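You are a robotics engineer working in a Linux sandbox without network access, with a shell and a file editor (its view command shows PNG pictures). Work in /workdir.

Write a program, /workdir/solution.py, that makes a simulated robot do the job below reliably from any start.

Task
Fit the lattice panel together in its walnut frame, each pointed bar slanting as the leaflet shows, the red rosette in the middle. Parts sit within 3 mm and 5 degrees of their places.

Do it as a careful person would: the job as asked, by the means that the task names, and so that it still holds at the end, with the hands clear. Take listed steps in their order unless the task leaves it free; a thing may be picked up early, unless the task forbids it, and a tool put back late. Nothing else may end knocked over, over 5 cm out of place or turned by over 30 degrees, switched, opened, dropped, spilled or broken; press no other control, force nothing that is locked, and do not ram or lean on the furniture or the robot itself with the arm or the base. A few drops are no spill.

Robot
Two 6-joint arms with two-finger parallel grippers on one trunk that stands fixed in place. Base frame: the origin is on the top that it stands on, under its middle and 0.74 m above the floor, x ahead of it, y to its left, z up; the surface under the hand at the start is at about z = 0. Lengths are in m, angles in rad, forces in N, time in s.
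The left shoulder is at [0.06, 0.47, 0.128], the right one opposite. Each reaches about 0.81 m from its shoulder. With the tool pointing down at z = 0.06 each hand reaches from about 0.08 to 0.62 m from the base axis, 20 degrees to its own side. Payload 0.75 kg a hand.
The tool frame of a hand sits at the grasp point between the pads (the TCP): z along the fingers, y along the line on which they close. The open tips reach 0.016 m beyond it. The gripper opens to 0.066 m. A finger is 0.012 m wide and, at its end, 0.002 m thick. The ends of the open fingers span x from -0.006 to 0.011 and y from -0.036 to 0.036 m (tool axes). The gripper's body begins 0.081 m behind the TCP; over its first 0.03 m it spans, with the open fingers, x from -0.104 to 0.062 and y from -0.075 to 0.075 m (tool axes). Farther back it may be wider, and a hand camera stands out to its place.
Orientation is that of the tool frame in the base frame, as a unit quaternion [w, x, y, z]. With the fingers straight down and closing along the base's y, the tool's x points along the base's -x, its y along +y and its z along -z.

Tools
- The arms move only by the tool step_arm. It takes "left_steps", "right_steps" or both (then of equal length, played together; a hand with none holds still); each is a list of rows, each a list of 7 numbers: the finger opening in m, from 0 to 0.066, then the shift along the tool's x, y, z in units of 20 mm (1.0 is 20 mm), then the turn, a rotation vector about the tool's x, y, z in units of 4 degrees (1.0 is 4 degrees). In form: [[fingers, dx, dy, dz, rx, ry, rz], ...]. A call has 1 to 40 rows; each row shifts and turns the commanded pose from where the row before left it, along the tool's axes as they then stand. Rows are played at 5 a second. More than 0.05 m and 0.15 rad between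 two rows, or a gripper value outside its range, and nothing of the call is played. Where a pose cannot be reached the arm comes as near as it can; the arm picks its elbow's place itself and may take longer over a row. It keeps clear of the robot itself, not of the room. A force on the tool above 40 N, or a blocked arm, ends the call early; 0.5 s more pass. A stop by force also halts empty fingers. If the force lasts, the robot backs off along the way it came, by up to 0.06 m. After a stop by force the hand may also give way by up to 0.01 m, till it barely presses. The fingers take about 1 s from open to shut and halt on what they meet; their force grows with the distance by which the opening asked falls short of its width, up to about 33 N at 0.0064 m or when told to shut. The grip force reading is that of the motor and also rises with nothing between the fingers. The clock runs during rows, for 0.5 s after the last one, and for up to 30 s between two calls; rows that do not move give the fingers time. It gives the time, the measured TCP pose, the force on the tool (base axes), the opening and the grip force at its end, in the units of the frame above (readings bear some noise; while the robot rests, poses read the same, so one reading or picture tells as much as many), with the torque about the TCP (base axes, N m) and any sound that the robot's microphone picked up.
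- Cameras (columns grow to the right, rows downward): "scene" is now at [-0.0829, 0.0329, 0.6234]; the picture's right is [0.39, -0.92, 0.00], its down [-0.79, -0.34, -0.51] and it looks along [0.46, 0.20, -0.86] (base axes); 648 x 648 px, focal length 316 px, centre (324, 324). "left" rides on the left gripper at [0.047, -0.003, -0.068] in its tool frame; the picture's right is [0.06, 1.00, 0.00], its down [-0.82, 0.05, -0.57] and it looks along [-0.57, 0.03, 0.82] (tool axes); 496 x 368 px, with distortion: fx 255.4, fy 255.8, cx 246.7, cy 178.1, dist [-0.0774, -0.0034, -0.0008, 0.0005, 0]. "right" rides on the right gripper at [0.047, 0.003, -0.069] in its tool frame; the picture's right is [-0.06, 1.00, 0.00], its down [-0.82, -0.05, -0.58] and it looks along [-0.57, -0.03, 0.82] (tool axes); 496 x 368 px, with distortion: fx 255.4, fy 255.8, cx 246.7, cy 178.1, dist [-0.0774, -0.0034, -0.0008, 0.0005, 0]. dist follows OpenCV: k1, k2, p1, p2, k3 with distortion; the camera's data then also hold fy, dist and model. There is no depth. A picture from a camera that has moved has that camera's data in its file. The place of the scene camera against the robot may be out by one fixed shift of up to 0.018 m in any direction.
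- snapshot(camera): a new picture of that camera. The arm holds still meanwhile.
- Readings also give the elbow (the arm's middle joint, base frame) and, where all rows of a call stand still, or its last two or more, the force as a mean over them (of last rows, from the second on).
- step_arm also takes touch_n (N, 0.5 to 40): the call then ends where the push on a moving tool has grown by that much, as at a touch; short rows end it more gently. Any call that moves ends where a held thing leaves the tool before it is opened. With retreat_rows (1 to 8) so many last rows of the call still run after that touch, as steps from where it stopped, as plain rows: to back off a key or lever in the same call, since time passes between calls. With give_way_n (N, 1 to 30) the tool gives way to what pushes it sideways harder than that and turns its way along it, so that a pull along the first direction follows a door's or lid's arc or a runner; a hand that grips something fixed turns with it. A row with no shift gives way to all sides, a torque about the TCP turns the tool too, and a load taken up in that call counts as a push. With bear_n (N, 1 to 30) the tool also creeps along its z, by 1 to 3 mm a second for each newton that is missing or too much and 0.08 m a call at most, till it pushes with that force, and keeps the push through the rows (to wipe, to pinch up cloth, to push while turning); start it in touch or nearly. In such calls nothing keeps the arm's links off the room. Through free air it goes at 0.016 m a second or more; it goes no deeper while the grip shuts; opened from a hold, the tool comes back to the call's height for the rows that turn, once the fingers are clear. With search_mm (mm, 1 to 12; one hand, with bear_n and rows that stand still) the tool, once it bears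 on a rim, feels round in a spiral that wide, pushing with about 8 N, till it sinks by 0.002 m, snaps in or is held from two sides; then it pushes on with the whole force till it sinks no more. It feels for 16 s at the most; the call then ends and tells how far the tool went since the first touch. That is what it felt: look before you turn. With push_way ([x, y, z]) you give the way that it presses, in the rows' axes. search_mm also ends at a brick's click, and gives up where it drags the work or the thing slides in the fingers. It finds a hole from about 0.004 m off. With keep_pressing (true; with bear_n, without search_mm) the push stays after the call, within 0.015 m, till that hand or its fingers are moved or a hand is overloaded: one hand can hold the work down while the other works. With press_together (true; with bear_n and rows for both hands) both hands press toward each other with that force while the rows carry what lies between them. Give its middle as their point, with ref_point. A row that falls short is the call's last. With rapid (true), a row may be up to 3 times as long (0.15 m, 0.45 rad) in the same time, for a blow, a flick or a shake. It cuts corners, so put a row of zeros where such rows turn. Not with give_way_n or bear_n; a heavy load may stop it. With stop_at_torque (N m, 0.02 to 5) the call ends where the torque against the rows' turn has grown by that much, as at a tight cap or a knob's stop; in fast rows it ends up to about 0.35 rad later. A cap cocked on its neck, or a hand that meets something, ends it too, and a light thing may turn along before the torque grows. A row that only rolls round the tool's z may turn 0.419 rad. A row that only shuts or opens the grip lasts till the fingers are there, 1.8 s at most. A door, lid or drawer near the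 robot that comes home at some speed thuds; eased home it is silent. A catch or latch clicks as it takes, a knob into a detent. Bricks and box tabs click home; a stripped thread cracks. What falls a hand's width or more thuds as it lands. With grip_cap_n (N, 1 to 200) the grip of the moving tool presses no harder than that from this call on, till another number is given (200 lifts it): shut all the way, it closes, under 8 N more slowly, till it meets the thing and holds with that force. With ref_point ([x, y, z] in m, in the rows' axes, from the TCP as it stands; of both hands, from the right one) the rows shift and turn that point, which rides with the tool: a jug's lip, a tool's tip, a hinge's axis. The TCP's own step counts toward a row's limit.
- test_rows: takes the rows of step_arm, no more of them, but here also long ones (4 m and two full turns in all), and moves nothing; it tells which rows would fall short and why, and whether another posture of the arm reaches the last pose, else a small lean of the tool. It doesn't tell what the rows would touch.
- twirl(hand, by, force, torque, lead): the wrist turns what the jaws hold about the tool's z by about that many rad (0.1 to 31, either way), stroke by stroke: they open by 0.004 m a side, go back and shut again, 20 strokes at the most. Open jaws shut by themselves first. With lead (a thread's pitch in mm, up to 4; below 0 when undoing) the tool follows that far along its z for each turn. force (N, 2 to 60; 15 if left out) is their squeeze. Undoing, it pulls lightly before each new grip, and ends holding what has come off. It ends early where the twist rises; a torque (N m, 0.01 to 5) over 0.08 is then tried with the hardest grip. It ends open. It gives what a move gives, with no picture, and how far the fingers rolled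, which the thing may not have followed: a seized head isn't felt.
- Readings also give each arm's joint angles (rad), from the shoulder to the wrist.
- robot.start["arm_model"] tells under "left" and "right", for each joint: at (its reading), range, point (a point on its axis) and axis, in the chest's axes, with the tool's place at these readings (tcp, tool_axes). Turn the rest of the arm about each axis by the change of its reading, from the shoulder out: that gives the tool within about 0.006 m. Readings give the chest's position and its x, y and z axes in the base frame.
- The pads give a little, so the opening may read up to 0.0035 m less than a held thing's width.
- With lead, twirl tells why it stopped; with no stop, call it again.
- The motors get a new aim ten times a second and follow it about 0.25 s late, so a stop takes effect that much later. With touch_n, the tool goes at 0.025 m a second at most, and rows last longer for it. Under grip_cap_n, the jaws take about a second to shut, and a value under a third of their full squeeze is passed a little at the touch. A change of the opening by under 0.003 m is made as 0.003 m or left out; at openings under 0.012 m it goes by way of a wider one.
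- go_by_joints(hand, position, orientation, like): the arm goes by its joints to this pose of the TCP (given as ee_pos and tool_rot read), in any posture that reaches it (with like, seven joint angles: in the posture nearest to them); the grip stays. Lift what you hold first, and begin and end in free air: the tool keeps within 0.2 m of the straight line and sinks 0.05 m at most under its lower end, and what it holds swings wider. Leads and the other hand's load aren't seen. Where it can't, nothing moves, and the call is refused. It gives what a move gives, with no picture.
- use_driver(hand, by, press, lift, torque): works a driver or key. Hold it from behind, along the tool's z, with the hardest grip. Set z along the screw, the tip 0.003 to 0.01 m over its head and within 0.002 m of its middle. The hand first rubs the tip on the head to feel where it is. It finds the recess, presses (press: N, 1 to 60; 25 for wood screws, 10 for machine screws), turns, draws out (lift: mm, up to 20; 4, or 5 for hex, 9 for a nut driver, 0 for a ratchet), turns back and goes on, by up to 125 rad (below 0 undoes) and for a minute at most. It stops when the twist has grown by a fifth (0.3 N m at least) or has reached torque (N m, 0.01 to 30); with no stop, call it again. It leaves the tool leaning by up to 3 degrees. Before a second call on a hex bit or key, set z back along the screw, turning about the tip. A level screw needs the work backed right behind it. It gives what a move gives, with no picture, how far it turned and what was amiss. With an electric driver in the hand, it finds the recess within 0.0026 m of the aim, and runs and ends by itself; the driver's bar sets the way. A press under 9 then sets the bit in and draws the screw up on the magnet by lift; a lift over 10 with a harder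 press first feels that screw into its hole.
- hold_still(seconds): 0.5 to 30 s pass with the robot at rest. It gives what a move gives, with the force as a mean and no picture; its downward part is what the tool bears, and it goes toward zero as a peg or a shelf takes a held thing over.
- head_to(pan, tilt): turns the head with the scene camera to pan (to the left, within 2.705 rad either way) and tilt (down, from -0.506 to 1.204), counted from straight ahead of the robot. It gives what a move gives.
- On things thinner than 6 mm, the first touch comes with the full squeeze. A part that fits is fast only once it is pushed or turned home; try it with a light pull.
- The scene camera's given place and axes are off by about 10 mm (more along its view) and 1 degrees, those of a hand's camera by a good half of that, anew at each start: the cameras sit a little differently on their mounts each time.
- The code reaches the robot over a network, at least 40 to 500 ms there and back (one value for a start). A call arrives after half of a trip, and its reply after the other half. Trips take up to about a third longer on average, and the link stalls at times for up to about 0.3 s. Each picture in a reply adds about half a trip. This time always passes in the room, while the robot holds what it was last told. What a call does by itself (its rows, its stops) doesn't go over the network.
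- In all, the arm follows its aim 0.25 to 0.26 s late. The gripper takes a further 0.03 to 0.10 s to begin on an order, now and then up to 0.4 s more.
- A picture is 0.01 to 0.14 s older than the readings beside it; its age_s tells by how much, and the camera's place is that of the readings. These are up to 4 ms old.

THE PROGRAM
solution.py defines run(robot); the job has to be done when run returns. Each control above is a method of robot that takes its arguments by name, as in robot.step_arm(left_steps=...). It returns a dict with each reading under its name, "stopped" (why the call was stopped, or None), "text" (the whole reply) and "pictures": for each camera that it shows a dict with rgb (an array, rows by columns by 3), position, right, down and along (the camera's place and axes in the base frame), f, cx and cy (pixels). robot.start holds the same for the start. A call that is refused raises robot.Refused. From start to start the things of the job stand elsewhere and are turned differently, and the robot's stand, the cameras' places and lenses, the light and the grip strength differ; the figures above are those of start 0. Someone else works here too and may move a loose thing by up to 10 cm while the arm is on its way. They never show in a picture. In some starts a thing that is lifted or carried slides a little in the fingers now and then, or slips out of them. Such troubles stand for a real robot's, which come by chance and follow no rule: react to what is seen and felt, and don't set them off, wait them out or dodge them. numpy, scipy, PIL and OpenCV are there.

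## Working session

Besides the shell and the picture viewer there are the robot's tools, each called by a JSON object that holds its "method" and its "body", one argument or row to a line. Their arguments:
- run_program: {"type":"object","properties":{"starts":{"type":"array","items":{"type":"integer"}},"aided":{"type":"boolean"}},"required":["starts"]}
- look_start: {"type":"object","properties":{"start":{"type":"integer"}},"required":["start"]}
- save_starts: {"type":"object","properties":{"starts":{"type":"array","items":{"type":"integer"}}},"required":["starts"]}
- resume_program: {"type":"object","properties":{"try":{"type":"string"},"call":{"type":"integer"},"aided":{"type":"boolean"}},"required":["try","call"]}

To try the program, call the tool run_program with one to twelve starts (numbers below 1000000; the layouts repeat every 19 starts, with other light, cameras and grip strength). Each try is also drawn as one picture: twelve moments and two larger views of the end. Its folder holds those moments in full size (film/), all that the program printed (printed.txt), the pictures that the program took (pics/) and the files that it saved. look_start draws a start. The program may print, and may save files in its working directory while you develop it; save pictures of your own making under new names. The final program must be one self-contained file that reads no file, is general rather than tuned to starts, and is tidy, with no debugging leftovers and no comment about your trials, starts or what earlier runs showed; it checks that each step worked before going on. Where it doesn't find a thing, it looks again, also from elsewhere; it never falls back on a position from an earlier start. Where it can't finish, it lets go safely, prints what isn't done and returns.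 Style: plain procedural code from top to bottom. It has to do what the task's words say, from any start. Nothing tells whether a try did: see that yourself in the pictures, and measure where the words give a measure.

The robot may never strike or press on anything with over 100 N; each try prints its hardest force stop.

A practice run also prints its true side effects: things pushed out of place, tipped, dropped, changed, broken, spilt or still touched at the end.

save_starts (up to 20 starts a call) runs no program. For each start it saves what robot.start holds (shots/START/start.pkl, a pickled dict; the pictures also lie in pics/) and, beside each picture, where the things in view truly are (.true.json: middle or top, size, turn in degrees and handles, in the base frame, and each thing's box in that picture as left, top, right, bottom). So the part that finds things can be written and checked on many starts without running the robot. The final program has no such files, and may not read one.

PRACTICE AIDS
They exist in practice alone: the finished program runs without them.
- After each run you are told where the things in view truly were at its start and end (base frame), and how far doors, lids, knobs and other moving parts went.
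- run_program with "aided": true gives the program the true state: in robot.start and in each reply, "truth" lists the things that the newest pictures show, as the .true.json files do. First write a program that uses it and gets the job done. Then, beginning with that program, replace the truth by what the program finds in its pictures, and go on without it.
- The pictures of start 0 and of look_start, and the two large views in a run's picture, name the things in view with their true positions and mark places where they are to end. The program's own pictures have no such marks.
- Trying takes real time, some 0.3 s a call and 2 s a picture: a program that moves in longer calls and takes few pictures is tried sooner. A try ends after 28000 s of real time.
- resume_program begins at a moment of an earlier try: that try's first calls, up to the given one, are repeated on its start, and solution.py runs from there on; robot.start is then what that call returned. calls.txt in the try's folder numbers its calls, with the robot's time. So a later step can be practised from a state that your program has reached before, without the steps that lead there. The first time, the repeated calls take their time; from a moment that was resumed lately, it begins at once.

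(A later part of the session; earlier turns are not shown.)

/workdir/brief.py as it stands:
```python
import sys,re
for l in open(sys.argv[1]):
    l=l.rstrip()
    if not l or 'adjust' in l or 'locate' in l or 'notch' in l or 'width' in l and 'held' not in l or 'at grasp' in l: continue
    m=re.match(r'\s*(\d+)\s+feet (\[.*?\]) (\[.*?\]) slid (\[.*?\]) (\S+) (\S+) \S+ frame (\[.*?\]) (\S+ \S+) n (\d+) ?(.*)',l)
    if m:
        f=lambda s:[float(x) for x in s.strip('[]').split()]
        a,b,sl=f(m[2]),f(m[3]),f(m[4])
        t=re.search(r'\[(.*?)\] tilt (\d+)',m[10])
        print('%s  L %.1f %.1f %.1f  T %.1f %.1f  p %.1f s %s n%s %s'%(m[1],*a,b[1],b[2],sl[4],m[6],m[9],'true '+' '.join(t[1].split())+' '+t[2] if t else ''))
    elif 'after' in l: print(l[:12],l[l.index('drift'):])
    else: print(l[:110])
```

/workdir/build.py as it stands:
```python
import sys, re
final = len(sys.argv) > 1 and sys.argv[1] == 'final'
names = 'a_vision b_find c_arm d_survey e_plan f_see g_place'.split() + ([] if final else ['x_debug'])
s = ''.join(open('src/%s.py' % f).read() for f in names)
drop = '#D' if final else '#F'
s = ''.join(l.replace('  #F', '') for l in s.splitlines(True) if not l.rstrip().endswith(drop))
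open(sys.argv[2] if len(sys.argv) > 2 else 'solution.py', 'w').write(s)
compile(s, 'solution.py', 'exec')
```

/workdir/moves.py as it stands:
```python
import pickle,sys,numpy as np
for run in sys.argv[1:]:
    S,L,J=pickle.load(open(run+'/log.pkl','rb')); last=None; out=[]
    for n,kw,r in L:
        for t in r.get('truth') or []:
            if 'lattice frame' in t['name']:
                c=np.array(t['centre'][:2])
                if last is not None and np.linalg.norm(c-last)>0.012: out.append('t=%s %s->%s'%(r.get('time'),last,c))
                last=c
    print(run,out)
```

{"method": "run_program", "body": {
  "starts": [419,427,434,435,436,437,438,439,440,441,442,443],
  "aided": true
}}

```text
start 419: the program ran to its end; ended at 833 s after 480 calls; force stops 0; side effects: none; picture: runs/026_start419/film.png
truly, at the start (base frame, m): walnut lattice frame middle [0.305, 0.176, 0.011], turned -86.0 degrees; notched maple strip middle [0.346, 0.312, 0.009], turned 0.0 degrees; notched maple strip middle [0.271, 0.4, 0.009], turned -13.0 degrees; notched maple strip middle [0.401, 0.349, 0.009], turned -3.0 degrees; notched maple strip middle [0.391, 0.469, 0.009], turned -2.0 degrees; pointed oak bar middle [0.513, 0.012, 0.009], turned -19.0 degrees; pointed oak bar middle [0.372, -0.025, 0.009], turned 142.0 degrees; pointed oak bar middle [0.216, -0.263, 0.009], turned 4.0 degrees; pointed oak bar middle [0.434, -0.177, 0.009], turned -173.0 degrees; pointed oak bar middle [0.376, -0.255, 0.009], turned 157.0 degrees; pointed oak bar middle [0.281, -0.194, 0.009], turned 17.0 degrees; pointed oak bar middle [0.213, 0.013, 0.009], turned 10.0 degrees; pointed oak bar middle [0.312, -0.012, 0.009], turned 98.0 degrees; red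 rosette middle [0.411, 0.53, 0.013], turned -147.0 degrees; leaflet middle [0.62, 0.269, 0.133], turned -91.0 degrees; red caul middle [0.305, -0.315, 0.015], turned -90.0 degrees
truly, at the end (base frame, m): walnut lattice frame middle [0.309, 0.17, 0.011], turned -87.0 degrees; notched maple strip middle [0.34, 0.172, 0.015], turned -87.0 degrees; notched maple strip middle [0.31, 0.139, 0.015], turned -177.0 degrees; notched maple strip middle [0.277, 0.169, 0.015], turned -87.0 degrees; notched maple strip middle [0.307, 0.202, 0.015], turned -177.0 degrees; pointed oak bar middle [0.242, 0.232, 0.015], turned -133.0 degrees; pointed oak bar middle [0.306, 0.234, 0.015], turned 48.0 degrees; pointed oak bar middle [0.37, 0.237, 0.015], turned -42.0 degrees; pointed oak bar middle [0.312, 0.107, 0.015], turned -133.0 degrees; pointed oak bar middle [0.248, 0.103, 0.015], turned -42.0 degrees; pointed oak bar middle [0.376, 0.11, 0.015], turned 47.0 degrees; pointed oak bar middle [0.245, 0.168, 0.015], turned -42.0 degrees; pointed oak bar middle [0.373, 0.173, 0.015], turned 138.0 degrees; red rosette middle [0.309, 0.17, 0.019], turned 58.0 degrees; checkered strip middle [0.3, -0.488, 0.009], turned -90.0 degrees; checkered strip middle [0.306, -0.43, 0.009], turned 90.0 degrees
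The panel is complete.
{' trail': 13, 'SET DOWN': 1} cpu 93

start 427: the program ran to its end; ended at 778 s after 509 calls; force stops 0; side effects: none; picture: runs/026_start427/film.png
truly, at the start (base frame, m): walnut lattice frame middle [0.208, -0.06, 0.011], turned -180.0 degrees; notched maple strip middle [0.414, 0.034, 0.009], turned -137.0 degrees; notched maple strip middle [0.312, 0.207, 0.009], turned 0.0 degrees; notched maple strip middle [0.424, 0.16, 0.009], turned 5.0 degrees; notched maple strip middle [0.284, 0.253, 0.009], turned -3.0 degrees; pointed oak bar middle [0.432, -0.396, 0.009], turned -88.0 degrees; pointed oak bar middle [0.483, -0.282, 0.009], turned -64.0 degrees; pointed oak bar middle [0.4, -0.104, 0.009], turned -22.0 degrees; pointed oak bar middle [0.244, -0.338, 0.009], turned -34.0 degrees; pointed oak bar middle [0.11, -0.242, 0.009], turned -8.0 degrees; pointed oak bar middle [0.218, -0.439, 0.009], turned -175.0 degrees; pointed oak bar middle [0.369, -0.415, 0.009], turned 8.0 degrees; pointed oak bar middle [0.345, -0.226, 0.009], turned -97.0 degrees; red rosette middle [0.385, 0.33, 0.013], turned -33.0 degrees; red caul middle [0.305, -0.515, 0.015], turned -90.0 degrees; checkered strip middle [0.305, -0.572, 0.009], turned -90.0 degrees
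truly, at the end (base frame, m): 
The panel is complete.
{' trail': 13, 'SET DOWN': 1} cpu 97

start 434: the program ran to its end; ended at 898 s after 481 calls; force stops 0; side effects: none; picture: runs/026_start434/film.png
truly, at the start (base frame, m): walnut lattice frame middle [0.365, 0.039, 0.011], turned 170.0 degrees; notched maple strip middle [0.302, 0.202, 0.009], turned 8.0 degrees; notched maple strip middle [0.458, 0.288, 0.009], turned 16.0 degrees; notched maple strip middle [0.368, 0.399, 0.009], turned -3.0 degrees; notched maple strip middle [0.337, 0.344, 0.009], turned -3.0 degrees; pointed oak bar middle [0.139, -0.258, 0.009], turned 43.0 degrees; pointed oak bar middle [0.424, -0.317, 0.009], turned -121.0 degrees; pointed oak bar middle [0.186, 0.028, 0.009], turned -108.0 degrees; pointed oak bar middle [0.297, -0.214, 0.009], turned 6.0 degrees; pointed oak bar middle [0.247, -0.165, 0.009], turned 177.0 degrees; pointed oak bar middle [0.359, -0.156, 0.009], turned -140.0 degrees; pointed oak bar middle [0.127, -0.024, 0.009], turned 55.0 degrees; pointed oak bar middle [0.317, -0.281, 0.009], turned 34.0 degrees; red rosette middle [0.167, 0.333, 0.013], turned 64.0 degrees; leaflet middle [0.607, 0.026, 0.133], turned -90.0 degrees; red caul middle [0.305, -0.415, 0.015], turned -90.0 degrees
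truly, at the end (base frame, m): walnut lattice frame middle [0.362, 0.046, 0.011], turned 169.0 degrees; notched maple strip middle [0.33, 0.051, 0.015], turned 79.0 degrees; notched maple strip middle [0.368, 0.077, 0.015], turned -11.0 degrees; notched maple strip middle [0.393, 0.04, 0.015], turned -101.0 degrees; notched maple strip middle [0.356, 0.014, 0.015], turned -11.0 degrees; pointed oak bar middle [0.311, 0.12, 0.015], turned -145.0 degrees; pointed oak bar middle [0.374, 0.109, 0.015], turned -146.0 degrees; pointed oak bar middle [0.437, 0.096, 0.015], turned -55.0 degrees; pointed oak bar middle [0.35, -0.017, 0.015], turned -146.0 degrees; pointed oak bar middle [0.298, 0.057, 0.015], turned 124.0 degrees; pointed oak bar middle [0.413, -0.029, 0.015], turned -146.0 degrees; pointed oak bar middle [0.424, 0.033, 0.015], turned 124.0 degrees; pointed oak bar middle [0.287, -0.006, 0.015], turned 125.0 degrees; red rosette middle [0.362, 0.046, 0.019], turned -36.0 degrees; checkered strip middle [0.305, -0.472, 0.009], turned -90.0 degrees; red caul middle [0.305, -0.415, 0.015], turned -90.0 degrees
The panel is complete.
{' trail': 13} cpu 93

start 435: the program ran to its end; ended at 870 s after 513 calls; force stops 0; side effects: none; picture: runs/026_start435/film.png
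truly, at the start (base frame, m): walnut lattice frame middle [0.345, 0.04, 0.011], turned 89.0 degrees; notched maple strip middle [0.337, 0.361, 0.009], turned 66.0 degrees; notched maple strip middle [0.317, 0.203, 0.009], turned 6.0 degrees; notched maple strip middle [0.168, -0.077, 0.009], turned 99.0 degrees; notched maple strip middle [0.33, 0.245, 0.009], turned 0.0 degrees; pointed oak bar middle [0.327, -0.388, 0.009], turned 166.0 degrees; pointed oak bar middle [0.299, -0.193, 0.009], turned -44.0 degrees; pointed oak bar middle [0.412, -0.318, 0.009], turned 35.0 degrees; pointed oak bar middle [0.198, -0.452, 0.009], turned -24.0 degrees; pointed oak bar middle [0.25, -0.299, 0.009], turned -125.0 degrees; pointed oak bar middle [0.417, -0.163, 0.009], turned -125.0 degrees; pointed oak bar middle [0.336, -0.264, 0.009], turned 1.0 degrees; pointed oak bar middle [0.202, -0.361, 0.009], turned -171.0 degrees; red rosette middle [0.104, 0.304, 0.013], turned 99.0 degrees; red caul middle [0.305, -0.515, 0.015], turned -90.0 degrees; checkered strip middle [0.305, -0.572, 0.009], turned -90.0 degrees
truly, at the end (base frame, m): walnut lattice frame middle [0.343, 0.037, 0.011], turned 88.0 degrees; notched maple strip middle [0.375, 0.036, 0.015], turned -92.0 degrees; notched maple strip middle [0.344, 0.069, 0.015], turned -2.0 degrees; notched maple strip middle [0.311, 0.038, 0.015], turned 88.0 degrees; notched maple strip middle [0.342, 0.005, 0.015], turned -2.0 degrees; pointed oak bar middle [0.409, 0.099, 0.015], turned -46.0 degrees; pointed oak bar middle [0.345, 0.102, 0.015], turned 44.0 degrees; pointed oak bar middle [0.405, -0.028, 0.015], turned 43.0 degrees; pointed oak bar middle [0.279, 0.039, 0.015], turned -46.0 degrees; pointed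 oak bar middle [0.407, 0.035, 0.015], turned -46.0 degrees; pointed oak bar middle [0.281, 0.103, 0.015], turned -136.0 degrees; pointed oak bar middle [0.277, -0.025, 0.015], turned 133.0 degrees; pointed oak bar middle [0.341, -0.026, 0.015], turned -137.0 degrees; red rosette middle [0.343, 0.038, 0.019], turned 30.0 degrees; red caul middle [0.305, -0.515, 0.015], turned -90.0 degrees; checkered strip middle [0.305, -0.572, 0.009], turned -90.0 degrees
The panel is complete.
{' trail': 13, ' ease': 1, 'SET DOWN': 2} cpu 105

start 436: the program ran to its end; ended at 774 s after 483 calls; force stops 0; side effects: none; picture: runs/026_start436/film.png
truly, at the start (base frame, m): walnut lattice frame middle [0.346, 0.007, 0.011], turned -92.0 degrees; notched maple strip middle [0.165, 0.187, 0.009], turned 114.0 degrees; notched maple strip middle [0.362, 0.249, 0.009], turned -8.0 degrees; notched maple strip middle [0.372, 0.2, 0.009], turned 0.0 degrees; notched maple strip middle [0.439, 0.314, 0.009], turned -13.0 degrees; pointed oak bar middle [0.103, -0.11, 0.009], turned 59.0 degrees; pointed oak bar middle [0.317, -0.209, 0.009], turned -1.0 degrees; pointed oak bar middle [0.14, -0.332, 0.009], turned -137.0 degrees; pointed oak bar middle [0.279, -0.326, 0.009], turned -146.0 degrees; pointed oak bar middle [0.297, -0.127, 0.009], turned -4.0 degrees; pointed oak bar middle [0.414, -0.18, 0.009], turned 28.0 degrees; pointed oak bar middle [0.123, 0.039, 0.009], turned 18.0 degrees; pointed oak bar middle [0.219, -0.206, 0.009], turned 127.0 degrees; red rosette middle [0.396, 0.421, 0.013], turned 77.0 degrees; leaflet middle [0.615, -0.022, 0.133], turned -89.0 degrees; red caul middle [0.305, -0.465, 0.015], turned -90.0 degrees
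truly, at the end (base frame, m): 
The panel is complete.
{'lead again': 1, ' trail': 13, ' ease': 2, 'BLOCKED': 1} cpu 90

start 437: the program ran to its end; ended at 949 s after 497 calls; force stops 0; side effects: none; picture: runs/026_start437/film.png
truly, at the start (base frame, m): walnut lattice frame middle [0.337, 0.203, 0.011], turned 101.0 degrees; notched maple strip middle [0.216, 0.636, 0.009], turned -163.0 degrees; notched maple strip middle [0.366, 0.378, 0.009], turned 13.0 degrees; notched maple strip middle [0.545, 0.456, 0.009], turned 14.0 degrees; notched maple strip middle [0.314, 0.429, 0.009], turned 2.0 degrees; pointed oak bar middle [0.141, -0.193, 0.009], turned 133.0 degrees; pointed oak bar middle [0.151, 0.085, 0.009], turned -89.0 degrees; pointed oak bar middle [0.199, -0.065, 0.009], turned 5.0 degrees; pointed oak bar middle [0.328, -0.265, 0.009], turned 171.0 degrees; pointed oak bar middle [0.143, 0.194, 0.009], turned -141.0 degrees; pointed oak bar middle [0.331, 0.003, 0.009], turned 83.0 degrees; pointed oak bar middle [0.441, -0.239, 0.009], turned -169.0 degrees; pointed oak bar middle [0.452, -0.001, 0.009], turned -28.0 degrees; red rosette middle [0.223, 0.516, 0.013], turned -49.0 degrees; checkered strip middle [0.306, -0.43, 0.009], turned 90.0 degrees; checkered strip middle [0.3, -0.488, 0.009], turned -90.0 degrees
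truly, at the end (base frame, m): walnut lattice frame middle [0.341, 0.207, 0.011], turned 100.0 degrees; notched maple strip middle [0.309, 0.201, 0.015], turned 100.0 degrees; notched maple strip middle [0.335, 0.239, 0.015], turned -170.0 degrees; notched maple strip middle [0.372, 0.213, 0.015], turned -80.0 degrees; notched maple strip middle [0.346, 0.176, 0.015], turned -170.0 degrees; pointed oak bar middle [0.329, 0.27, 0.015], turned 55.0 degrees; pointed oak bar middle [0.289, 0.133, 0.015], turned -35.0 degrees; pointed oak bar middle [0.404, 0.219, 0.015], turned -34.0 degrees; pointed oak bar middle [0.352, 0.145, 0.015], turned -125.0 degrees; pointed oak bar middle [0.392, 0.282, 0.015], turned 146.0 degrees; pointed oak bar middle [0.266, 0.259, 0.015], turned 56.0 degrees; pointed oak bar middle [0.278, 0.196, 0.015], turned -35.0 degrees; pointed oak bar middle [0.415, 0.156, 0.015], turned 56.0 degrees; red rosette middle [0.34, 0.208, 0.019], turned 164.0 degrees; checkered strip middle [0.3, -0.488, 0.009], turned -90.0 degrees; checkered strip middle [0.306, -0.43, 0.009], turned 90.0 degrees
The panel is complete.
{' trail': 13, 'SET DOWN': 2} cpu 99

start 438: the program ran to its end; ended at 748 s after 514 calls; force stops 0; side effects: none; picture: runs/026_start438/film.png
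truly, at the start (base frame, m): walnut lattice frame middle [0.305, 0.176, 0.011], turned -86.0 degrees; notched maple strip middle [0.346, 0.312, 0.009], turned 0.0 degrees; notched maple strip middle [0.271, 0.4, 0.009], turned -13.0 degrees; notched maple strip middle [0.401, 0.349, 0.009], turned -3.0 degrees; notched maple strip middle [0.391, 0.469, 0.009], turned -2.0 degrees; pointed oak bar middle [0.513, 0.012, 0.009], turned -19.0 degrees; pointed oak bar middle [0.372, -0.025, 0.009], turned 142.0 degrees; pointed oak bar middle [0.216, -0.263, 0.009], turned 4.0 degrees; pointed oak bar middle [0.434, -0.177, 0.009], turned -173.0 degrees; pointed oak bar middle [0.376, -0.255, 0.009], turned 157.0 degrees; pointed oak bar middle [0.281, -0.194, 0.009], turned 17.0 degrees; pointed oak bar middle [0.213, 0.013, 0.009], turned 10.0 degrees; pointed oak bar middle [0.312, -0.012, 0.009], turned 98.0 degrees; red rosette middle [0.411, 0.53, 0.013], turned -147.0 degrees; red caul middle [0.305, -0.315, 0.015], turned -90.0 degrees; checkered strip middle [0.305, -0.372, 0.009], turned -90.0 degrees
truly, at the end (base frame, m): 
The panel is complete.
{' trail': 14, ' ease': 1, 'SET DOWN': 1} cpu 102

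start 439: the program ran to its end; ended at 1239 s after 598 calls; force stops 0; side effects: none; picture: runs/026_start439/film.png
truly, at the start (base frame, m): walnut lattice frame middle [0.353, -0.079, 0.011], turned -177.0 degrees; notched maple strip middle [0.217, 0.156, 0.009], turned 8.0 degrees; notched maple strip middle [0.321, 0.221, 0.009], turned 0.0 degrees; notched maple strip middle [0.254, 0.089, 0.009], turned -173.0 degrees; notched maple strip middle [0.349, 0.268, 0.009], turned -13.0 degrees; pointed oak bar middle [0.176, -0.127, 0.009], turned 14.0 degrees; pointed oak bar middle [0.128, -0.045, 0.009], turned -166.0 degrees; pointed oak bar middle [0.462, -0.453, 0.009], turned 124.0 degrees; pointed oak bar middle [0.254, -0.248, 0.009], turned 34.0 degrees; pointed oak bar middle [0.422, -0.27, 0.009], turned 41.0 degrees; pointed oak bar middle [0.042, -0.26, 0.009], turned 54.0 degrees; pointed oak bar middle [0.293, -0.335, 0.009], turned 24.0 degrees; pointed oak bar middle [0.539, -0.336, 0.009], turned 158.0 degrees; red rosette middle [0.194, 0.357, 0.013], turned -176.0 degrees; leaflet middle [0.592, 0.08, 0.133], turned -91.0 degrees; red caul middle [0.305, -0.515, 0.015], turned -90.0 degrees
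truly, at the end (base frame, m): walnut lattice frame middle [0.356, -0.073, 0.011], turned -176.0 degrees; notched maple strip middle [0.323, -0.075, 0.015], turned 94.0 degrees; notched maple strip middle [0.357, -0.105, 0.015], turned -177.0 degrees; notched maple strip middle [0.387, -0.072, 0.015], turned -86.0 degrees; notched maple strip middle [0.354, -0.041, 0.015], turned 4.0 degrees; pointed oak bar middle [0.291, -0.077, 0.015], turned 139.0 degrees; pointed oak bar middle [0.416, -0.006, 0.015], turned -41.0 degrees; pointed oak bar middle [0.296, -0.141, 0.015], turned 138.0 degrees; pointed oak bar middle [0.352, -0.009, 0.015], turned 48.0 degrees; pointed oak bar middle [0.288, -0.013, 0.015], turned 49.0 degrees; pointed oak bar middle [0.42, -0.069, 0.015], turned 138.0 degrees; pointed oak bar middle [0.424, -0.133, 0.015], turned 48.0 degrees; pointed oak bar middle [0.36, -0.137, 0.015], turned 49.0 degrees; red rosette middle [0.356, -0.074, 0.019], turned 65.0 degrees; red caul middle [0.305, -0.515, 0.015], turned -90.0 degrees; checkered strip middle [0.305, -0.572, 0.009], turned -90.0 degrees
The panel is complete.
{'RETRY': 2, ' trail': 20, ' ease': 2, 'STOP': 1, 'LOST': 1, 'SET DOWN': 1, 'search': 1, ' back': 1} cpu 119

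start 440: the program ran to its end; ended at 736 s after 497 calls; force stops 0; side effects: none; picture: runs/026_start440/film.png
truly, at the start (base frame, m): walnut lattice frame middle [0.347, -0.002, 0.011], turned -94.0 degrees; notched maple strip middle [0.359, 0.209, 0.009], turned 0.0 degrees; notched maple strip middle [0.355, 0.245, 0.009], turned 7.0 degrees; notched maple strip middle [0.138, 0.027, 0.009], turned -79.0 degrees; notched maple strip middle [0.35, 0.162, 0.009], turned -13.0 degrees; pointed oak bar middle [0.26, -0.198, 0.009], turned -47.0 degrees; pointed oak bar middle [0.052, -0.233, 0.009], turned -47.0 degrees; pointed oak bar middle [0.461, -0.362, 0.009], turned -174.0 degrees; pointed oak bar middle [0.354, -0.303, 0.009], turned -127.0 degrees; pointed oak bar middle [0.257, -0.294, 0.009], turned -119.0 degrees; pointed oak bar middle [0.349, -0.205, 0.009], turned 64.0 degrees; pointed oak bar middle [0.444, -0.247, 0.009], turned 123.0 degrees; pointed oak bar middle [0.21, -0.413, 0.009], turned 30.0 degrees; red rosette middle [0.341, 0.403, 0.013], turned -39.0 degrees; red caul middle [0.305, -0.465, 0.015], turned -90.0 degrees; checkered strip middle [0.305, -0.522, 0.009], turned -90.0 degrees
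truly, at the end (base frame, m): walnut lattice frame middle [0.344, -0.005, 0.011], turned -92.0 degrees; notched maple strip middle [0.376, -0.007, 0.015], turned -92.0 degrees; notched maple strip middle [0.345, 0.026, 0.015], turned -2.0 degrees; notched maple strip middle [0.312, -0.004, 0.015], turned -92.0 degrees; notched maple strip middle [0.343, -0.038, 0.015], turned -2.0 degrees; pointed oak bar middle [0.411, 0.056, 0.015], turned -47.0 degrees; pointed oak bar middle [0.346, 0.059, 0.015], turned -137.0 degrees; pointed oak bar middle [0.283, 0.061, 0.015], turned -137.0 degrees; pointed oak bar middle [0.278, -0.067, 0.015], turned -48.0 degrees; pointed oak bar middle [0.341, -0.069, 0.015], turned -138.0 degrees; pointed oak bar middle [0.406, -0.072, 0.015], turned 42.0 degrees; pointed oak bar middle [0.408, -0.008, 0.015], turned -48.0 degrees; pointed oak bar middle [0.28, -0.003, 0.015], turned -47.0 degrees; red rosette middle [0.344, -0.006, 0.019], turned -86.0 degrees; red caul middle [0.305, -0.465, 0.015], turned -90.0 degrees; checkered strip middle [0.305, -0.522, 0.009], turned -90.0 degrees
The panel is complete.
{' trail': 13, 'SET DOWN': 1} cpu 97

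start 441: the program ran to its end; ended at 797 s after 502 calls; force stops 0; side effects: none; picture: runs/026_start441/film.png
truly, at the start (base frame, m): walnut lattice frame middle [0.362, 0.126, 0.011], turned -88.0 degrees; notched maple strip middle [0.163, 0.23, 0.009], turned -92.0 degrees; notched maple strip middle [0.371, 0.344, 0.009], turned 5.0 degrees; notched maple strip middle [0.292, 0.262, 0.009], turned 3.0 degrees; notched maple strip middle [0.343, 0.394, 0.009], turned -5.0 degrees; pointed oak bar middle [0.278, -0.115, 0.009], turned 104.0 degrees; pointed oak bar middle [0.138, -0.246, 0.009], turned -156.0 degrees; pointed oak bar middle [0.43, -0.053, 0.009], turned -10.0 degrees; pointed oak bar middle [0.141, 0.078, 0.009], turned -38.0 degrees; pointed oak bar middle [0.134, -0.074, 0.009], turned 89.0 degrees; pointed oak bar middle [0.268, -0.246, 0.009], turned 75.0 degrees; pointed oak bar middle [0.329, -0.236, 0.009], turned -100.0 degrees; pointed oak bar middle [0.411, -0.168, 0.009], turned -146.0 degrees; red rosette middle [0.216, 0.486, 0.013], turned -171.0 degrees; leaflet middle [0.616, 0.053, 0.133], turned -90.0 degrees; red caul middle [0.305, -0.365, 0.015], turned -90.0 degrees
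truly, at the end (base frame, m): 
The panel is complete.
{' trail': 13, 'STOP': 1, 'LOST': 1, 'SET DOWN': 1, 'search': 1} cpu 106

start 442: the program ran to its end; ended at 671 s after 461 calls; force stops 0; side effects: none; picture: runs/026_start442/film.png
truly, at the start (base frame, m): walnut lattice frame middle [0.207, 0.037, 0.011], turned 171.0 degrees; notched maple strip middle [0.291, 0.215, 0.009], turned 173.0 degrees; notched maple strip middle [0.348, 0.307, 0.009], turned 7.0 degrees; notched maple strip middle [0.3, 0.258, 0.009], turned 2.0 degrees; notched maple strip middle [0.384, 0.357, 0.009], turned 3.0 degrees; pointed oak bar middle [0.399, 0.131, 0.009], turned 60.0 degrees; pointed oak bar middle [0.368, -0.098, 0.009], turned -67.0 degrees; pointed oak bar middle [0.504, -0.263, 0.009], turned -47.0 degrees; pointed oak bar middle [0.315, -0.231, 0.009], turned 103.0 degrees; pointed oak bar middle [0.188, -0.17, 0.009], turned 75.0 degrees; pointed oak bar middle [0.451, 0.007, 0.009], turned 61.0 degrees; pointed oak bar middle [0.407, -0.193, 0.009], turned -156.0 degrees; pointed oak bar middle [0.211, -0.346, 0.009], turned -147.0 degrees; red rosette middle [0.301, 0.455, 0.013], turned -151.0 degrees; red caul middle [0.305, -0.415, 0.015], turned -90.0 degrees; leaflet middle [0.608, 0.027, 0.133], turned -87.0 degrees
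truly, at the end (base frame, m): walnut lattice frame middle [0.216, 0.039, 0.011], turned 169.0 degrees; notched maple strip middle [0.185, 0.044, 0.015], turned 79.0 degrees; notched maple strip middle [0.21, 0.007, 0.015], turned 169.0 degrees; notched maple strip middle [0.248, 0.032, 0.015], turned -101.0 degrees; notched maple strip middle [0.222, 0.07, 0.015], turned 169.0 degrees; pointed oak bar middle [0.291, 0.089, 0.015], turned 124.0 degrees; pointed oak bar middle [0.166, 0.114, 0.015], turned -146.0 degrees; pointed oak bar middle [0.141, -0.012, 0.015], turned -56.0 degrees; pointed oak bar middle [0.153, 0.051, 0.015], turned 124.0 degrees; pointed oak bar middle [0.267, -0.036, 0.015], turned 34.0 degrees; pointed oak bar middle [0.229, 0.101, 0.015], turned -145.0 degrees; pointed oak bar middle [0.279, 0.027, 0.015], turned -56.0 degrees; pointed oak bar middle [0.204, -0.024, 0.015], turned -146.0 degrees; red rosette middle [0.216, 0.038, 0.019], turned 130.0 degrees; red caul middle [0.305, -0.415, 0.015], turned -90.0 degrees; checkered strip middle [0.305, -0.472, 0.009], turned -90.0 degrees
The panel is complete.
{' trail': 13} cpu 93

start 443: the program ran to its end; ended at 755 s after 473 calls; force stops 0; side effects: none; picture: runs/026_start443/film.png
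truly, at the start (base frame, m): walnut lattice frame middle [0.366, 0.077, 0.011], turned -92.0 degrees; notched maple strip middle [0.305, 0.227, 0.009], turned 1.0 degrees; notched maple strip middle [0.323, 0.305, 0.009], turned 5.0 degrees; notched maple strip middle [0.352, 0.269, 0.009], turned 0.0 degrees; notched maple strip middle [0.322, 0.37, 0.009], turned -8.0 degrees; pointed oak bar middle [0.334, -0.337, 0.009], turned -52.0 degrees; pointed oak bar middle [0.109, -0.142, 0.009], turned -66.0 degrees; pointed oak bar middle [0.283, -0.247, 0.009], turned -6.0 degrees; pointed oak bar middle [0.263, -0.09, 0.009], turned -46.0 degrees; pointed oak bar middle [0.368, -0.094, 0.009], turned 140.0 degrees; pointed oak bar middle [0.151, 0.001, 0.009], turned 47.0 degrees; pointed oak bar middle [0.411, -0.213, 0.009], turned 178.0 degrees; pointed oak bar middle [0.169, -0.328, 0.009], turned 9.0 degrees; red rosette middle [0.242, 0.454, 0.013], turned 83.0 degrees; leaflet middle [0.606, 0.04, 0.133], turned -91.0 degrees; red caul middle [0.305, -0.415, 0.015], turned -90.0 degrees
truly, at the end (base frame, m): 
The panel is complete.
{' trail': 13, ' ease': 1} cpu 91
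```

```bash
cd /workdir; ls; python3 measure.py runs/026_* 2>&1 | tail -40; python3 moves.py runs/026_* 2>&1 | tail -30
```

```text
brief.py
build.py
cal.pkl
data
dbg.py
dev.py
e1.py
e2.py
e3.py
e4.py
e5.py
e6.py
e7.py
e8_tail.py
ed.py
exp1.py
exp2.py
explib.py
fits.pkl
ka.out
kb.out
kin.py
ksim.py
lib.py
measure.py
mont.py
moves.py
old
pics
replay.py
rows.py
rp1.out
rp2.out
rph.py
rph0.out
rph1.out
rphs.py
rpj.py
runs
sagdata.pkl
shots
solution.py
src
start0
t1.out
t1.py
t10.py
t11.py
t12.out
t12.py
t13.py
t14.py
t15.py
t16.py
t17.py
t18.py
t19.py
t2.py
t20.py
t21.py
t22.py
t23.py
t24.py
t24a.out
t24b.out
t25.py
t26.py
t27.py
t28.py
t3.py
t30.py
t31.py
t32.py
t33.py
t34.py
t35.py
t35a.out
t35b.out
t36.py
t37.py
t38.py
t39.py
t4.py
t40.py
t41.py
t42.py
t43.py
t43a.out
t43b.out
t44.py
t45.py
t45a.out
t45b.out
t46.py
t47.py
t48.py
t49.py
t5.py
t50.py
t51.py
t52.py
t53.py
t54.py
t55.py
t56.py
t57.py
t58.py
t59.py
t6.py
t60.py
t61.py
t7.py
t8.py
t9.py
v
runs/026_start419 13 13 parts, worst xy 1.5 z 0.3 turn 1  //\ \.\ \//
runs/026_start427 13 13 parts, worst xy 1.1 z 0.3 turn 1  //\ \.\ \//
runs/026_start434 13 13 parts, worst xy 1.7 z 0.3 turn 1  //\ \.\ \//
runs/026_start435 13 13 parts, worst xy 1.2 z 0.3 turn 1  //\ \.\ \//
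runs/026_start436 13 13 parts, worst xy 1.7 z 0.3 turn 1  //\ \.\ \//
runs/026_start437 13 13 parts, worst xy 1.4 z 0.3 turn 1  //\ \.\ \//
runs/026_start438 13 13 parts, worst xy 1.2 z 0.3 turn 1  //\ \.\ \//
runs/026_start439 13 13 parts, worst xy 1.5 z 0.3 turn 1  //\ \.\ \//
runs/026_start440 13 13 parts, worst xy 1.1 z 0.3 turn 1  //\ \.\ \//
runs/026_start441 13 13 parts, worst xy 1.2 z 0.7 turn 1  //\ \.\ \//
runs/026_start442 13 13 parts, worst xy 1.2 z 0.3 turn 1  //\ \.\ \//
runs/026_start443 13 13 parts, worst xy 1.3 z 0.3 turn 1  //\ \.\ \//
runs/026_start419 []
runs/026_start427 []
runs/026_start434 []
runs/026_start435 []
runs/026_start436 []
runs/026_start437 []
runs/026_start438 []
runs/026_start439 []
runs/026_start440 []
runs/026_start441 []
runs/026_start442 []
runs/026_start443 []
```

```bash
cd /workdir; python3 brief.py runs/026_start439/notes.txt | tail -80
```

```text
 966   after drift [-0.1  5.7]
 966 move bar [ 254. -252.    9.] -> [ 0. 64.] right pitch 0 cost 1.0 direct 1.0
 981 held slid [ 0.3 -0.2 -0.1  0.2  0.2  0.4] 0.83 0.83 33 width 7.0
 984 lifted slid [-0.  -0.   0.  -0.   0.1  0. ] 0.78 0.78 31
988  L 2.5 -2.4 29.8  T -3.2 36.5  p -0.2 s 0.86 n156 true 3. -2.1 32.7 5
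 988   hover
990  L -2.1 -1.0 22.7  T -0.5 31.7  p 0.0 s 0.87 n157 true -1.2 -0.4 26.7 7
 990   lead
993  L -3.3 1.9 9.0  T 2.1 18.5  p 0.2 s 0.85 n158 true -2.4 2.5 13.7 7
 993   home
996  L -0.3 0.6 10.1  T 0.9 21.8  p -0.2 s 0.76 n159 true 1.7 0.8 15.7 9
 996   trail
1005  L -1.3 0.1 6.5  T -0.3 14.6  p 0.3 s 0.83 n160 true -0.4 0.2 10.7 6
1005   ease
1015  L 1.1 -0.3 2.5  T -0.3 3.2  p 0.1 s 0.82 n161 true 0.2 -0.5 2.7 0
1015   down
1017  L 0.0 -0.5 3.6  T -0.4 3.3  p -0.4 s 0.83 n162 true -0.5 -1.2 3.7 0
1019  L -0.4 -0.1 -0.3  T -0.2 -0.0  p 0.4 s 0.81 n163 true -0.4 0.2 -0.3 0
1019   release [-0.3 -0. ]
1025   after drift [1.3 7.4]
1025 move bar [ 293. -339.    9.] -> [ 64. -64.] right pitch 12 cost 1.5 direct 1.5
1038 held slid [ 0.5 -0.3 -0.5  0.1  0.2  0.8] 0.78 0.78 32 width 7.0
1041 lifted slid [-0.   0.  -0.   0.   0.1  0. ] 0.75 0.75 32
1045  L -1.0 -4.5 34.3  T -5.0 42.4  p 0.2 s 0.76 n168 true -0.4 -4.7 38.7 6
1045   hover
1047  L -4.0 -0.2 23.4  T -0.2 32.7  p 0.0 s 0.79 n169 true -2.9 -0.3 27.7 6
1047   lead
1051  L -4.3 1.2 9.9  T 1.3 18.9  p -0.0 s 0.73 n170 true -3.5 1.9 14.7 6
1051   home
1054  L -0.9 1.1 9.5  T 1.2 20.9  p -0.0 s 0.69 n171 true 0.8 1.6 14.7 8
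1054   trail
1063  L -1.0 -0.5 0.6  T -0.6 7.3  p 0.4 s 0.73 n172 true -0.1 -0.5 3.7 4
1063   down
1066  L -0.3 -0.7 2.5  T -0.4 1.6  p -0.5 s 0.78 n173 true -0.8 -1.1 2.7 1
1068  L -0.7 -0.7 -0.9  T -0.4 -0.2  p 0.7 s 0.85 n174 true -0.7 0.3 -0.3 0
1068   release [-0.9 -0.2]
1075   after drift [1.2 6.7]
1075 move bar [128. -48.   9.] -> [64. 64.] left pitch 23 cost 2.6 direct 2.6
1097 held slid [-0.7 -0.   1.7 -0.2 -0.5 -0. ] 0.81 0.81 33 width 7.0
1099 lifted slid [ 0.   0.   0.1 -0.  -0.1 -0. ] 0.78 0.78 32
1105  L -0.4 1.9 40.4  T 1.5 48.9  p 0.2 s 0.74 n179 true 0.9 2.5 44.7 6
1105   hover
1108  L -4.2 2.3 26.7  T 2.4 36.4  p 0.1 s 0.80 n180 true -2.6 2.1 31.7 7
1110  L -3.2 -0.2 24.6  T -0.4 34.3  p -0.0 s 0.81 n181 true -2.1 -0.1 28.7 7
1110   lead
1113  L -1.3 -0.7 9.6  T -0.6 17.6  p -0.9 s 0.86 n182 true -1.4 -0.8 12.7 7
1113   home
1116  L 0.0 -0.8 9.9  T -0.7 21.5  p 0.0 s 0.85 n183 true 0.7 -0.3 14.7 10
1116   trail
1125  L -2.0 -0.5 9.0  T -0.4 16.7  p 0.0 s 0.83 n184 true -2.1 -0.1 11.7 7
1125   ease
1135  L 1.3 0.7 6.9  T 0.9 7.5  p -0.1 s 0.84 n185 true -0.6 1.2 6.7 2
1135   down
1137  L 0.3 0.2 3.7  T 0.4 4.0  p 0.2 s 0.84 n186 true -1.3 0.6 2.7 1
1140  L 0.2 0.5 1.6  T 0.4 1.8  p -0.2 s 0.80 n187 true -0.5 -0.1 0.7 1
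1140   release [1.6 1.8]
1146   after drift [2.8 4.3]
1146 move bar [  41. -264.    9.] -> [64.  0.] right pitch -12 cost 4.4 direct 4.4
1166 held slid [ 2.  -0.3 -1.   0.5  0.   0.3] 0.96 0.96 28 width 7.0
1169 lifted slid [ 0.   0.  -0.   0.   0.1 -0. ] 0.94 0.94 25
1174  L -5.5 -2.4 32.1  T -2.8 42.3  p 0.2 s 0.87 n192 true -3.3 -2.1 37.7 7
1174   hover
1176  L -5.2 1.5 23.4  T 1.2 33.3  p -0.0 s 0.88 n193 true -3.1 2.1 28.7 7
1178  L -3.4 -0.3 24.0  T -0.1 33.2  p -0.1 s 0.89 n194 true -1.8 0.6 28.7 7
1178   lead
1182  L -3.9 0.4 8.7  T 0.4 18.1  p -0.2 s 0.89 n195 true -2.5 1.4 13.7 7
1182   home
1185  L -5.7 1.2 8.9  T 0.5 21.0  p -0.1 s 0.90 n196 true -3.9 1.4 14.7 9
1188  L -2.3 1.1 8.9  T 0.8 21.5  p -0.1 s 0.86 n197 true 0.4 1.2 14.7 10
1188   trail
1197  L -1.3 0.2 0.9  T 0.3 7.6  p 0.0 s 0.77 n198 true -0.4 0.5 4.7 5
1197   down
1200  L -0.2 0.7 3.5  T 1.1 3.9  p -0.0 s 0.88 n199 true -0.3 2. 3.7 1
1203  L -0.4 0.1 -0.5  T 0.8 0.1  p 0.4 s 0.89 n200 true 0.4 -0.2 -0.3 0
1203   release [-0.5  0.1]
1209   after drift [2.  5.8]
1216 inspect 0.90/30/-1.6 0.94/44/-1.5 0.92/31/-1.3 0.86/25/-1.5 0.91/37/-1.7 0.89/16/-0.9 0.88/18/-1.8 0.96/1
1222 inspect 0.93/35/-1.7 0.95/43/-1.2 0.88/23/-1.5 0.93/34/-1.3 0.94/38/-1.6 0.92/16/-1.2 0.96/18/-1.4 0.95/2
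1228 inspect 0.96/43/-1.4 0.85/32/-1.4 0.93/26/-1.5 0.96/31/-3.2 0.89/38/-2.4 0.88/17/-1.9 0.89/22/-1.0 0.94/2
1228 done [1, 1, 1, 1, 1, 1, 1, 1, 1, 1, 1, 1, 1]
```

```bash
cd /workdir; for s in 439 441 436; do echo == $s; grep -n -E "RETRY|STOP|LOST|BLOCKED|move " runs/026_start$s/notes.txt | cut -c1-170; done
```

```text
== 439
19: 162 move strip [323.5 219.5   9. ] -> [-32.   0.] left pitch 12 cost 1.3 direct 1.3
22: 174 move strip [218.5 153.5   9. ] -> [-32.   0.] left pitch 12 cost 1.2 direct 1.2
47: 242   RETRY [1. 0. 0. 0.]
67: 292   RETRY [2. 0. 0. 0.]
82: 328 move strip [350.5 264.5   9. ] -> [32.  0.] left pitch 12 cost 1.0 direct 1.0
85: 333 move strip [257.5  87.5   9. ] -> [32.  0.] left pitch 12 cost 1.2 direct 1.2
118: 432 move upper [351.5 264.8   9.6] -> [ 0. 32.] left pitch 12 cost 2.0 direct 2.0
139: 491 move upper [323.4 218.4   8.9] -> [  0. -32.] left pitch 0 cost 0.0 direct inf
147: 527 move upper [230.  75.   9.] -> [  0. -32.] right pitch 0 cost 0.6 direct 0.6
172: 604 move rosette [194.5 354.5  13. ] -> [0. 0.] left pitch 23 cost 3.5 direct 3.5
177: 627 STOP stopped in row 4 (left hand): the held thing left the tool; the commanded pose is now the measured one ['stopped in row 4 (left hand): the held thing left t
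179: 627 LOST 0.0
185: 667 move rosette [194.5 351.5  13. ] -> [0. 0.] left pitch 23 cost 3.3 direct 3.3
210: 752 move bar [ 461. -456.    9.] -> [-64. -64.] right pitch 0 cost 0.0 direct 0.0
234: 809 move bar [ 539. -339.    9.] -> [  0. -64.] right pitch 0 cost 0.0 direct 0.0
255: 861 move bar [ 422. -273.    9.] -> [-64.  64.] right pitch 0 cost 0.0 direct 0.0
277: 914 move bar [ 179. -129.    9.] -> [-64.   0.] right pitch 0 cost 0.0 direct 0.0
298: 966 move bar [ 254. -252.    9.] -> [ 0. 64.] right pitch 0 cost 1.0 direct 1.0
321:1025 move bar [ 293. -339.    9.] -> [ 64. -64.] right pitch 12 cost 1.5 direct 1.5
342:1075 move bar [128. -48.   9.] -> [64. 64.] left pitch 23 cost 2.6 direct 2.6
366:1146 move bar [  41. -264.    9.] -> [64.  0.] right pitch -12 cost 4.4 direct 4.4
== 441
18:  81 move strip [296.5 261.5   9. ] -> [32.  0.] left pitch 0 cost 0.5 direct 0.5
40: 133 move strip [167.5 228.5   9. ] -> [-32.   0.] left pitch 0 cost 0.0 direct 0.0
65: 185 move strip [374.5 345.5   9. ] -> [  0. -32.] left pitch 0 cost 0.0 direct 0.0
87: 228 move strip [344.5 393.5   9. ] -> [ 0. 32.] left pitch 0 cost 0.0 direct 0.0
112: 284 move rosette [215.5 486.5  13. ] -> [0. 0.] left pitch -12 cost 0.8 direct 0.8
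117: 297 STOP stopped in row 4 (left hand): the held thing left the tool; the commanded pose is now the measured one ['stopped in row 4 (left hand): the held thing left t
119: 297 LOST 0.0
125: 328 move rosette [215.5 486.5  13. ] -> [0. 0.] left pitch -12 cost 0.8 direct 0.8
149: 388 move bar [143.  78.   9.] -> [-64.   0.] left pitch -23 cost 1.7 direct 1.7
170: 427 move bar [ 275. -246.    9.] -> [  0. -64.] right pitch 23 cost 2.3 direct 2.3
193: 472 move bar [ 284. -117.    9.] -> [ 0. 64.] left pitch 23 cost 3.1 direct 3.1
214: 519 move bar [140. -75.   9.] -> [64. 64.] left pitch 12 cost 4.3 direct 4.3
235: 559 move bar [ 335. -237.    9.] -> [ 64. -64.] right pitch 33 cost 4.6 direct 4.6
259: 608 move bar [ 416. -168.    9.] -> [-64. -64.] right pitch 23 cost 4.5 direct 4.5
283: 651 move bar [434. -51.   9.] -> [-64.  64.] left pitch 23 cost 5.2 direct 5.2
304: 698 move bar [ 146. -246.    9.] -> [64.  0.] right pitch 0 cost 0.5 direct inf
312: 731 move bar [205.  25.   9.] -> [64.  0.] left pitch 0 cost 0.6 direct 0.6
== 436
18:  84 move strip [374.5 201.5   9. ] -> [32.  0.] left pitch 0 cost 0.5 direct 0.5
40: 138 move strip [164.5 189.5   9. ] -> [-32.   0.] left pitch 0 cost 0.0 direct 0.0
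65: 194 move strip [440.5 315.5   9. ] -> [ 0. 32.] left pitch 0 cost 0.0 direct 0.0
90: 247 move strip [362.5 249.5   9. ] -> [  0. -32.] left pitch 0 cost 0.4 direct 0.4
118: 307 move rosette [395.5 420.5  13. ] -> [0. 0.] left pitch 12 cost 0.8 direct 0.8
142: 367 move bar [ 284. -327.    9.] -> [-64. -64.] right pitch 0 cost 0.5 direct 0.5
166: 416 move bar [ 320. -210.    9.] -> [  0. -64.] right pitch 0 cost 0.1 direct 0.1
187: 460 move bar [ 143. -333.    9.] -> [-64.   0.] right pitch -12 cost 0.8 direct 0.8
208: 500 move bar [ 224. -210.    9.] -> [ 64. -64.] right pitch 0 cost 0.3 direct 0.3
231: 549 move bar [ 416. -180.    9.] -> [ 0. 64.] right pitch 23 cost 1.7 direct 1.7
252: 588 move bar [125.  39.   9.] -> [64.  0.] left pitch 23 cost 2.5 direct 2.5
274: 639 move bar [ 104. -114.    9.] -> [-64.  64.] right pitch 12 cost 4.7 direct 4.7
295: 684 move bar [ 299. -126.    9.] -> [64. 64.] left pitch 12 cost 11.8 direct 11.8
299: 702 BLOCKED [-0.5  4.3 -7.5  1.2  0.2 -0. ]
300: 703 move bar [ 298.5 -127.6    7.5] -> [64. 64.] left pitch 23 cost 14.2 direct 14.2
```

```bash
cd /workdir; mkdir -p old/src026; cp src/* old/src026/ 2>/dev/null; python3 build.py dbg dev.py; python3 build.py final; python3 -m py_compile solution.py && wc solution.py; grep -n -E "note\(|DBG|save\(|#F|#D|truth|open\(|sabotage|pickle|import " solution.py
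```

```text
 1869 12447 91557 solution.py
7:import cv2
8:import numpy as np
9:from scipy.optimize import least_squares, linear_sum_assignment
10:from scipy.spatial.transform import Rotation
```

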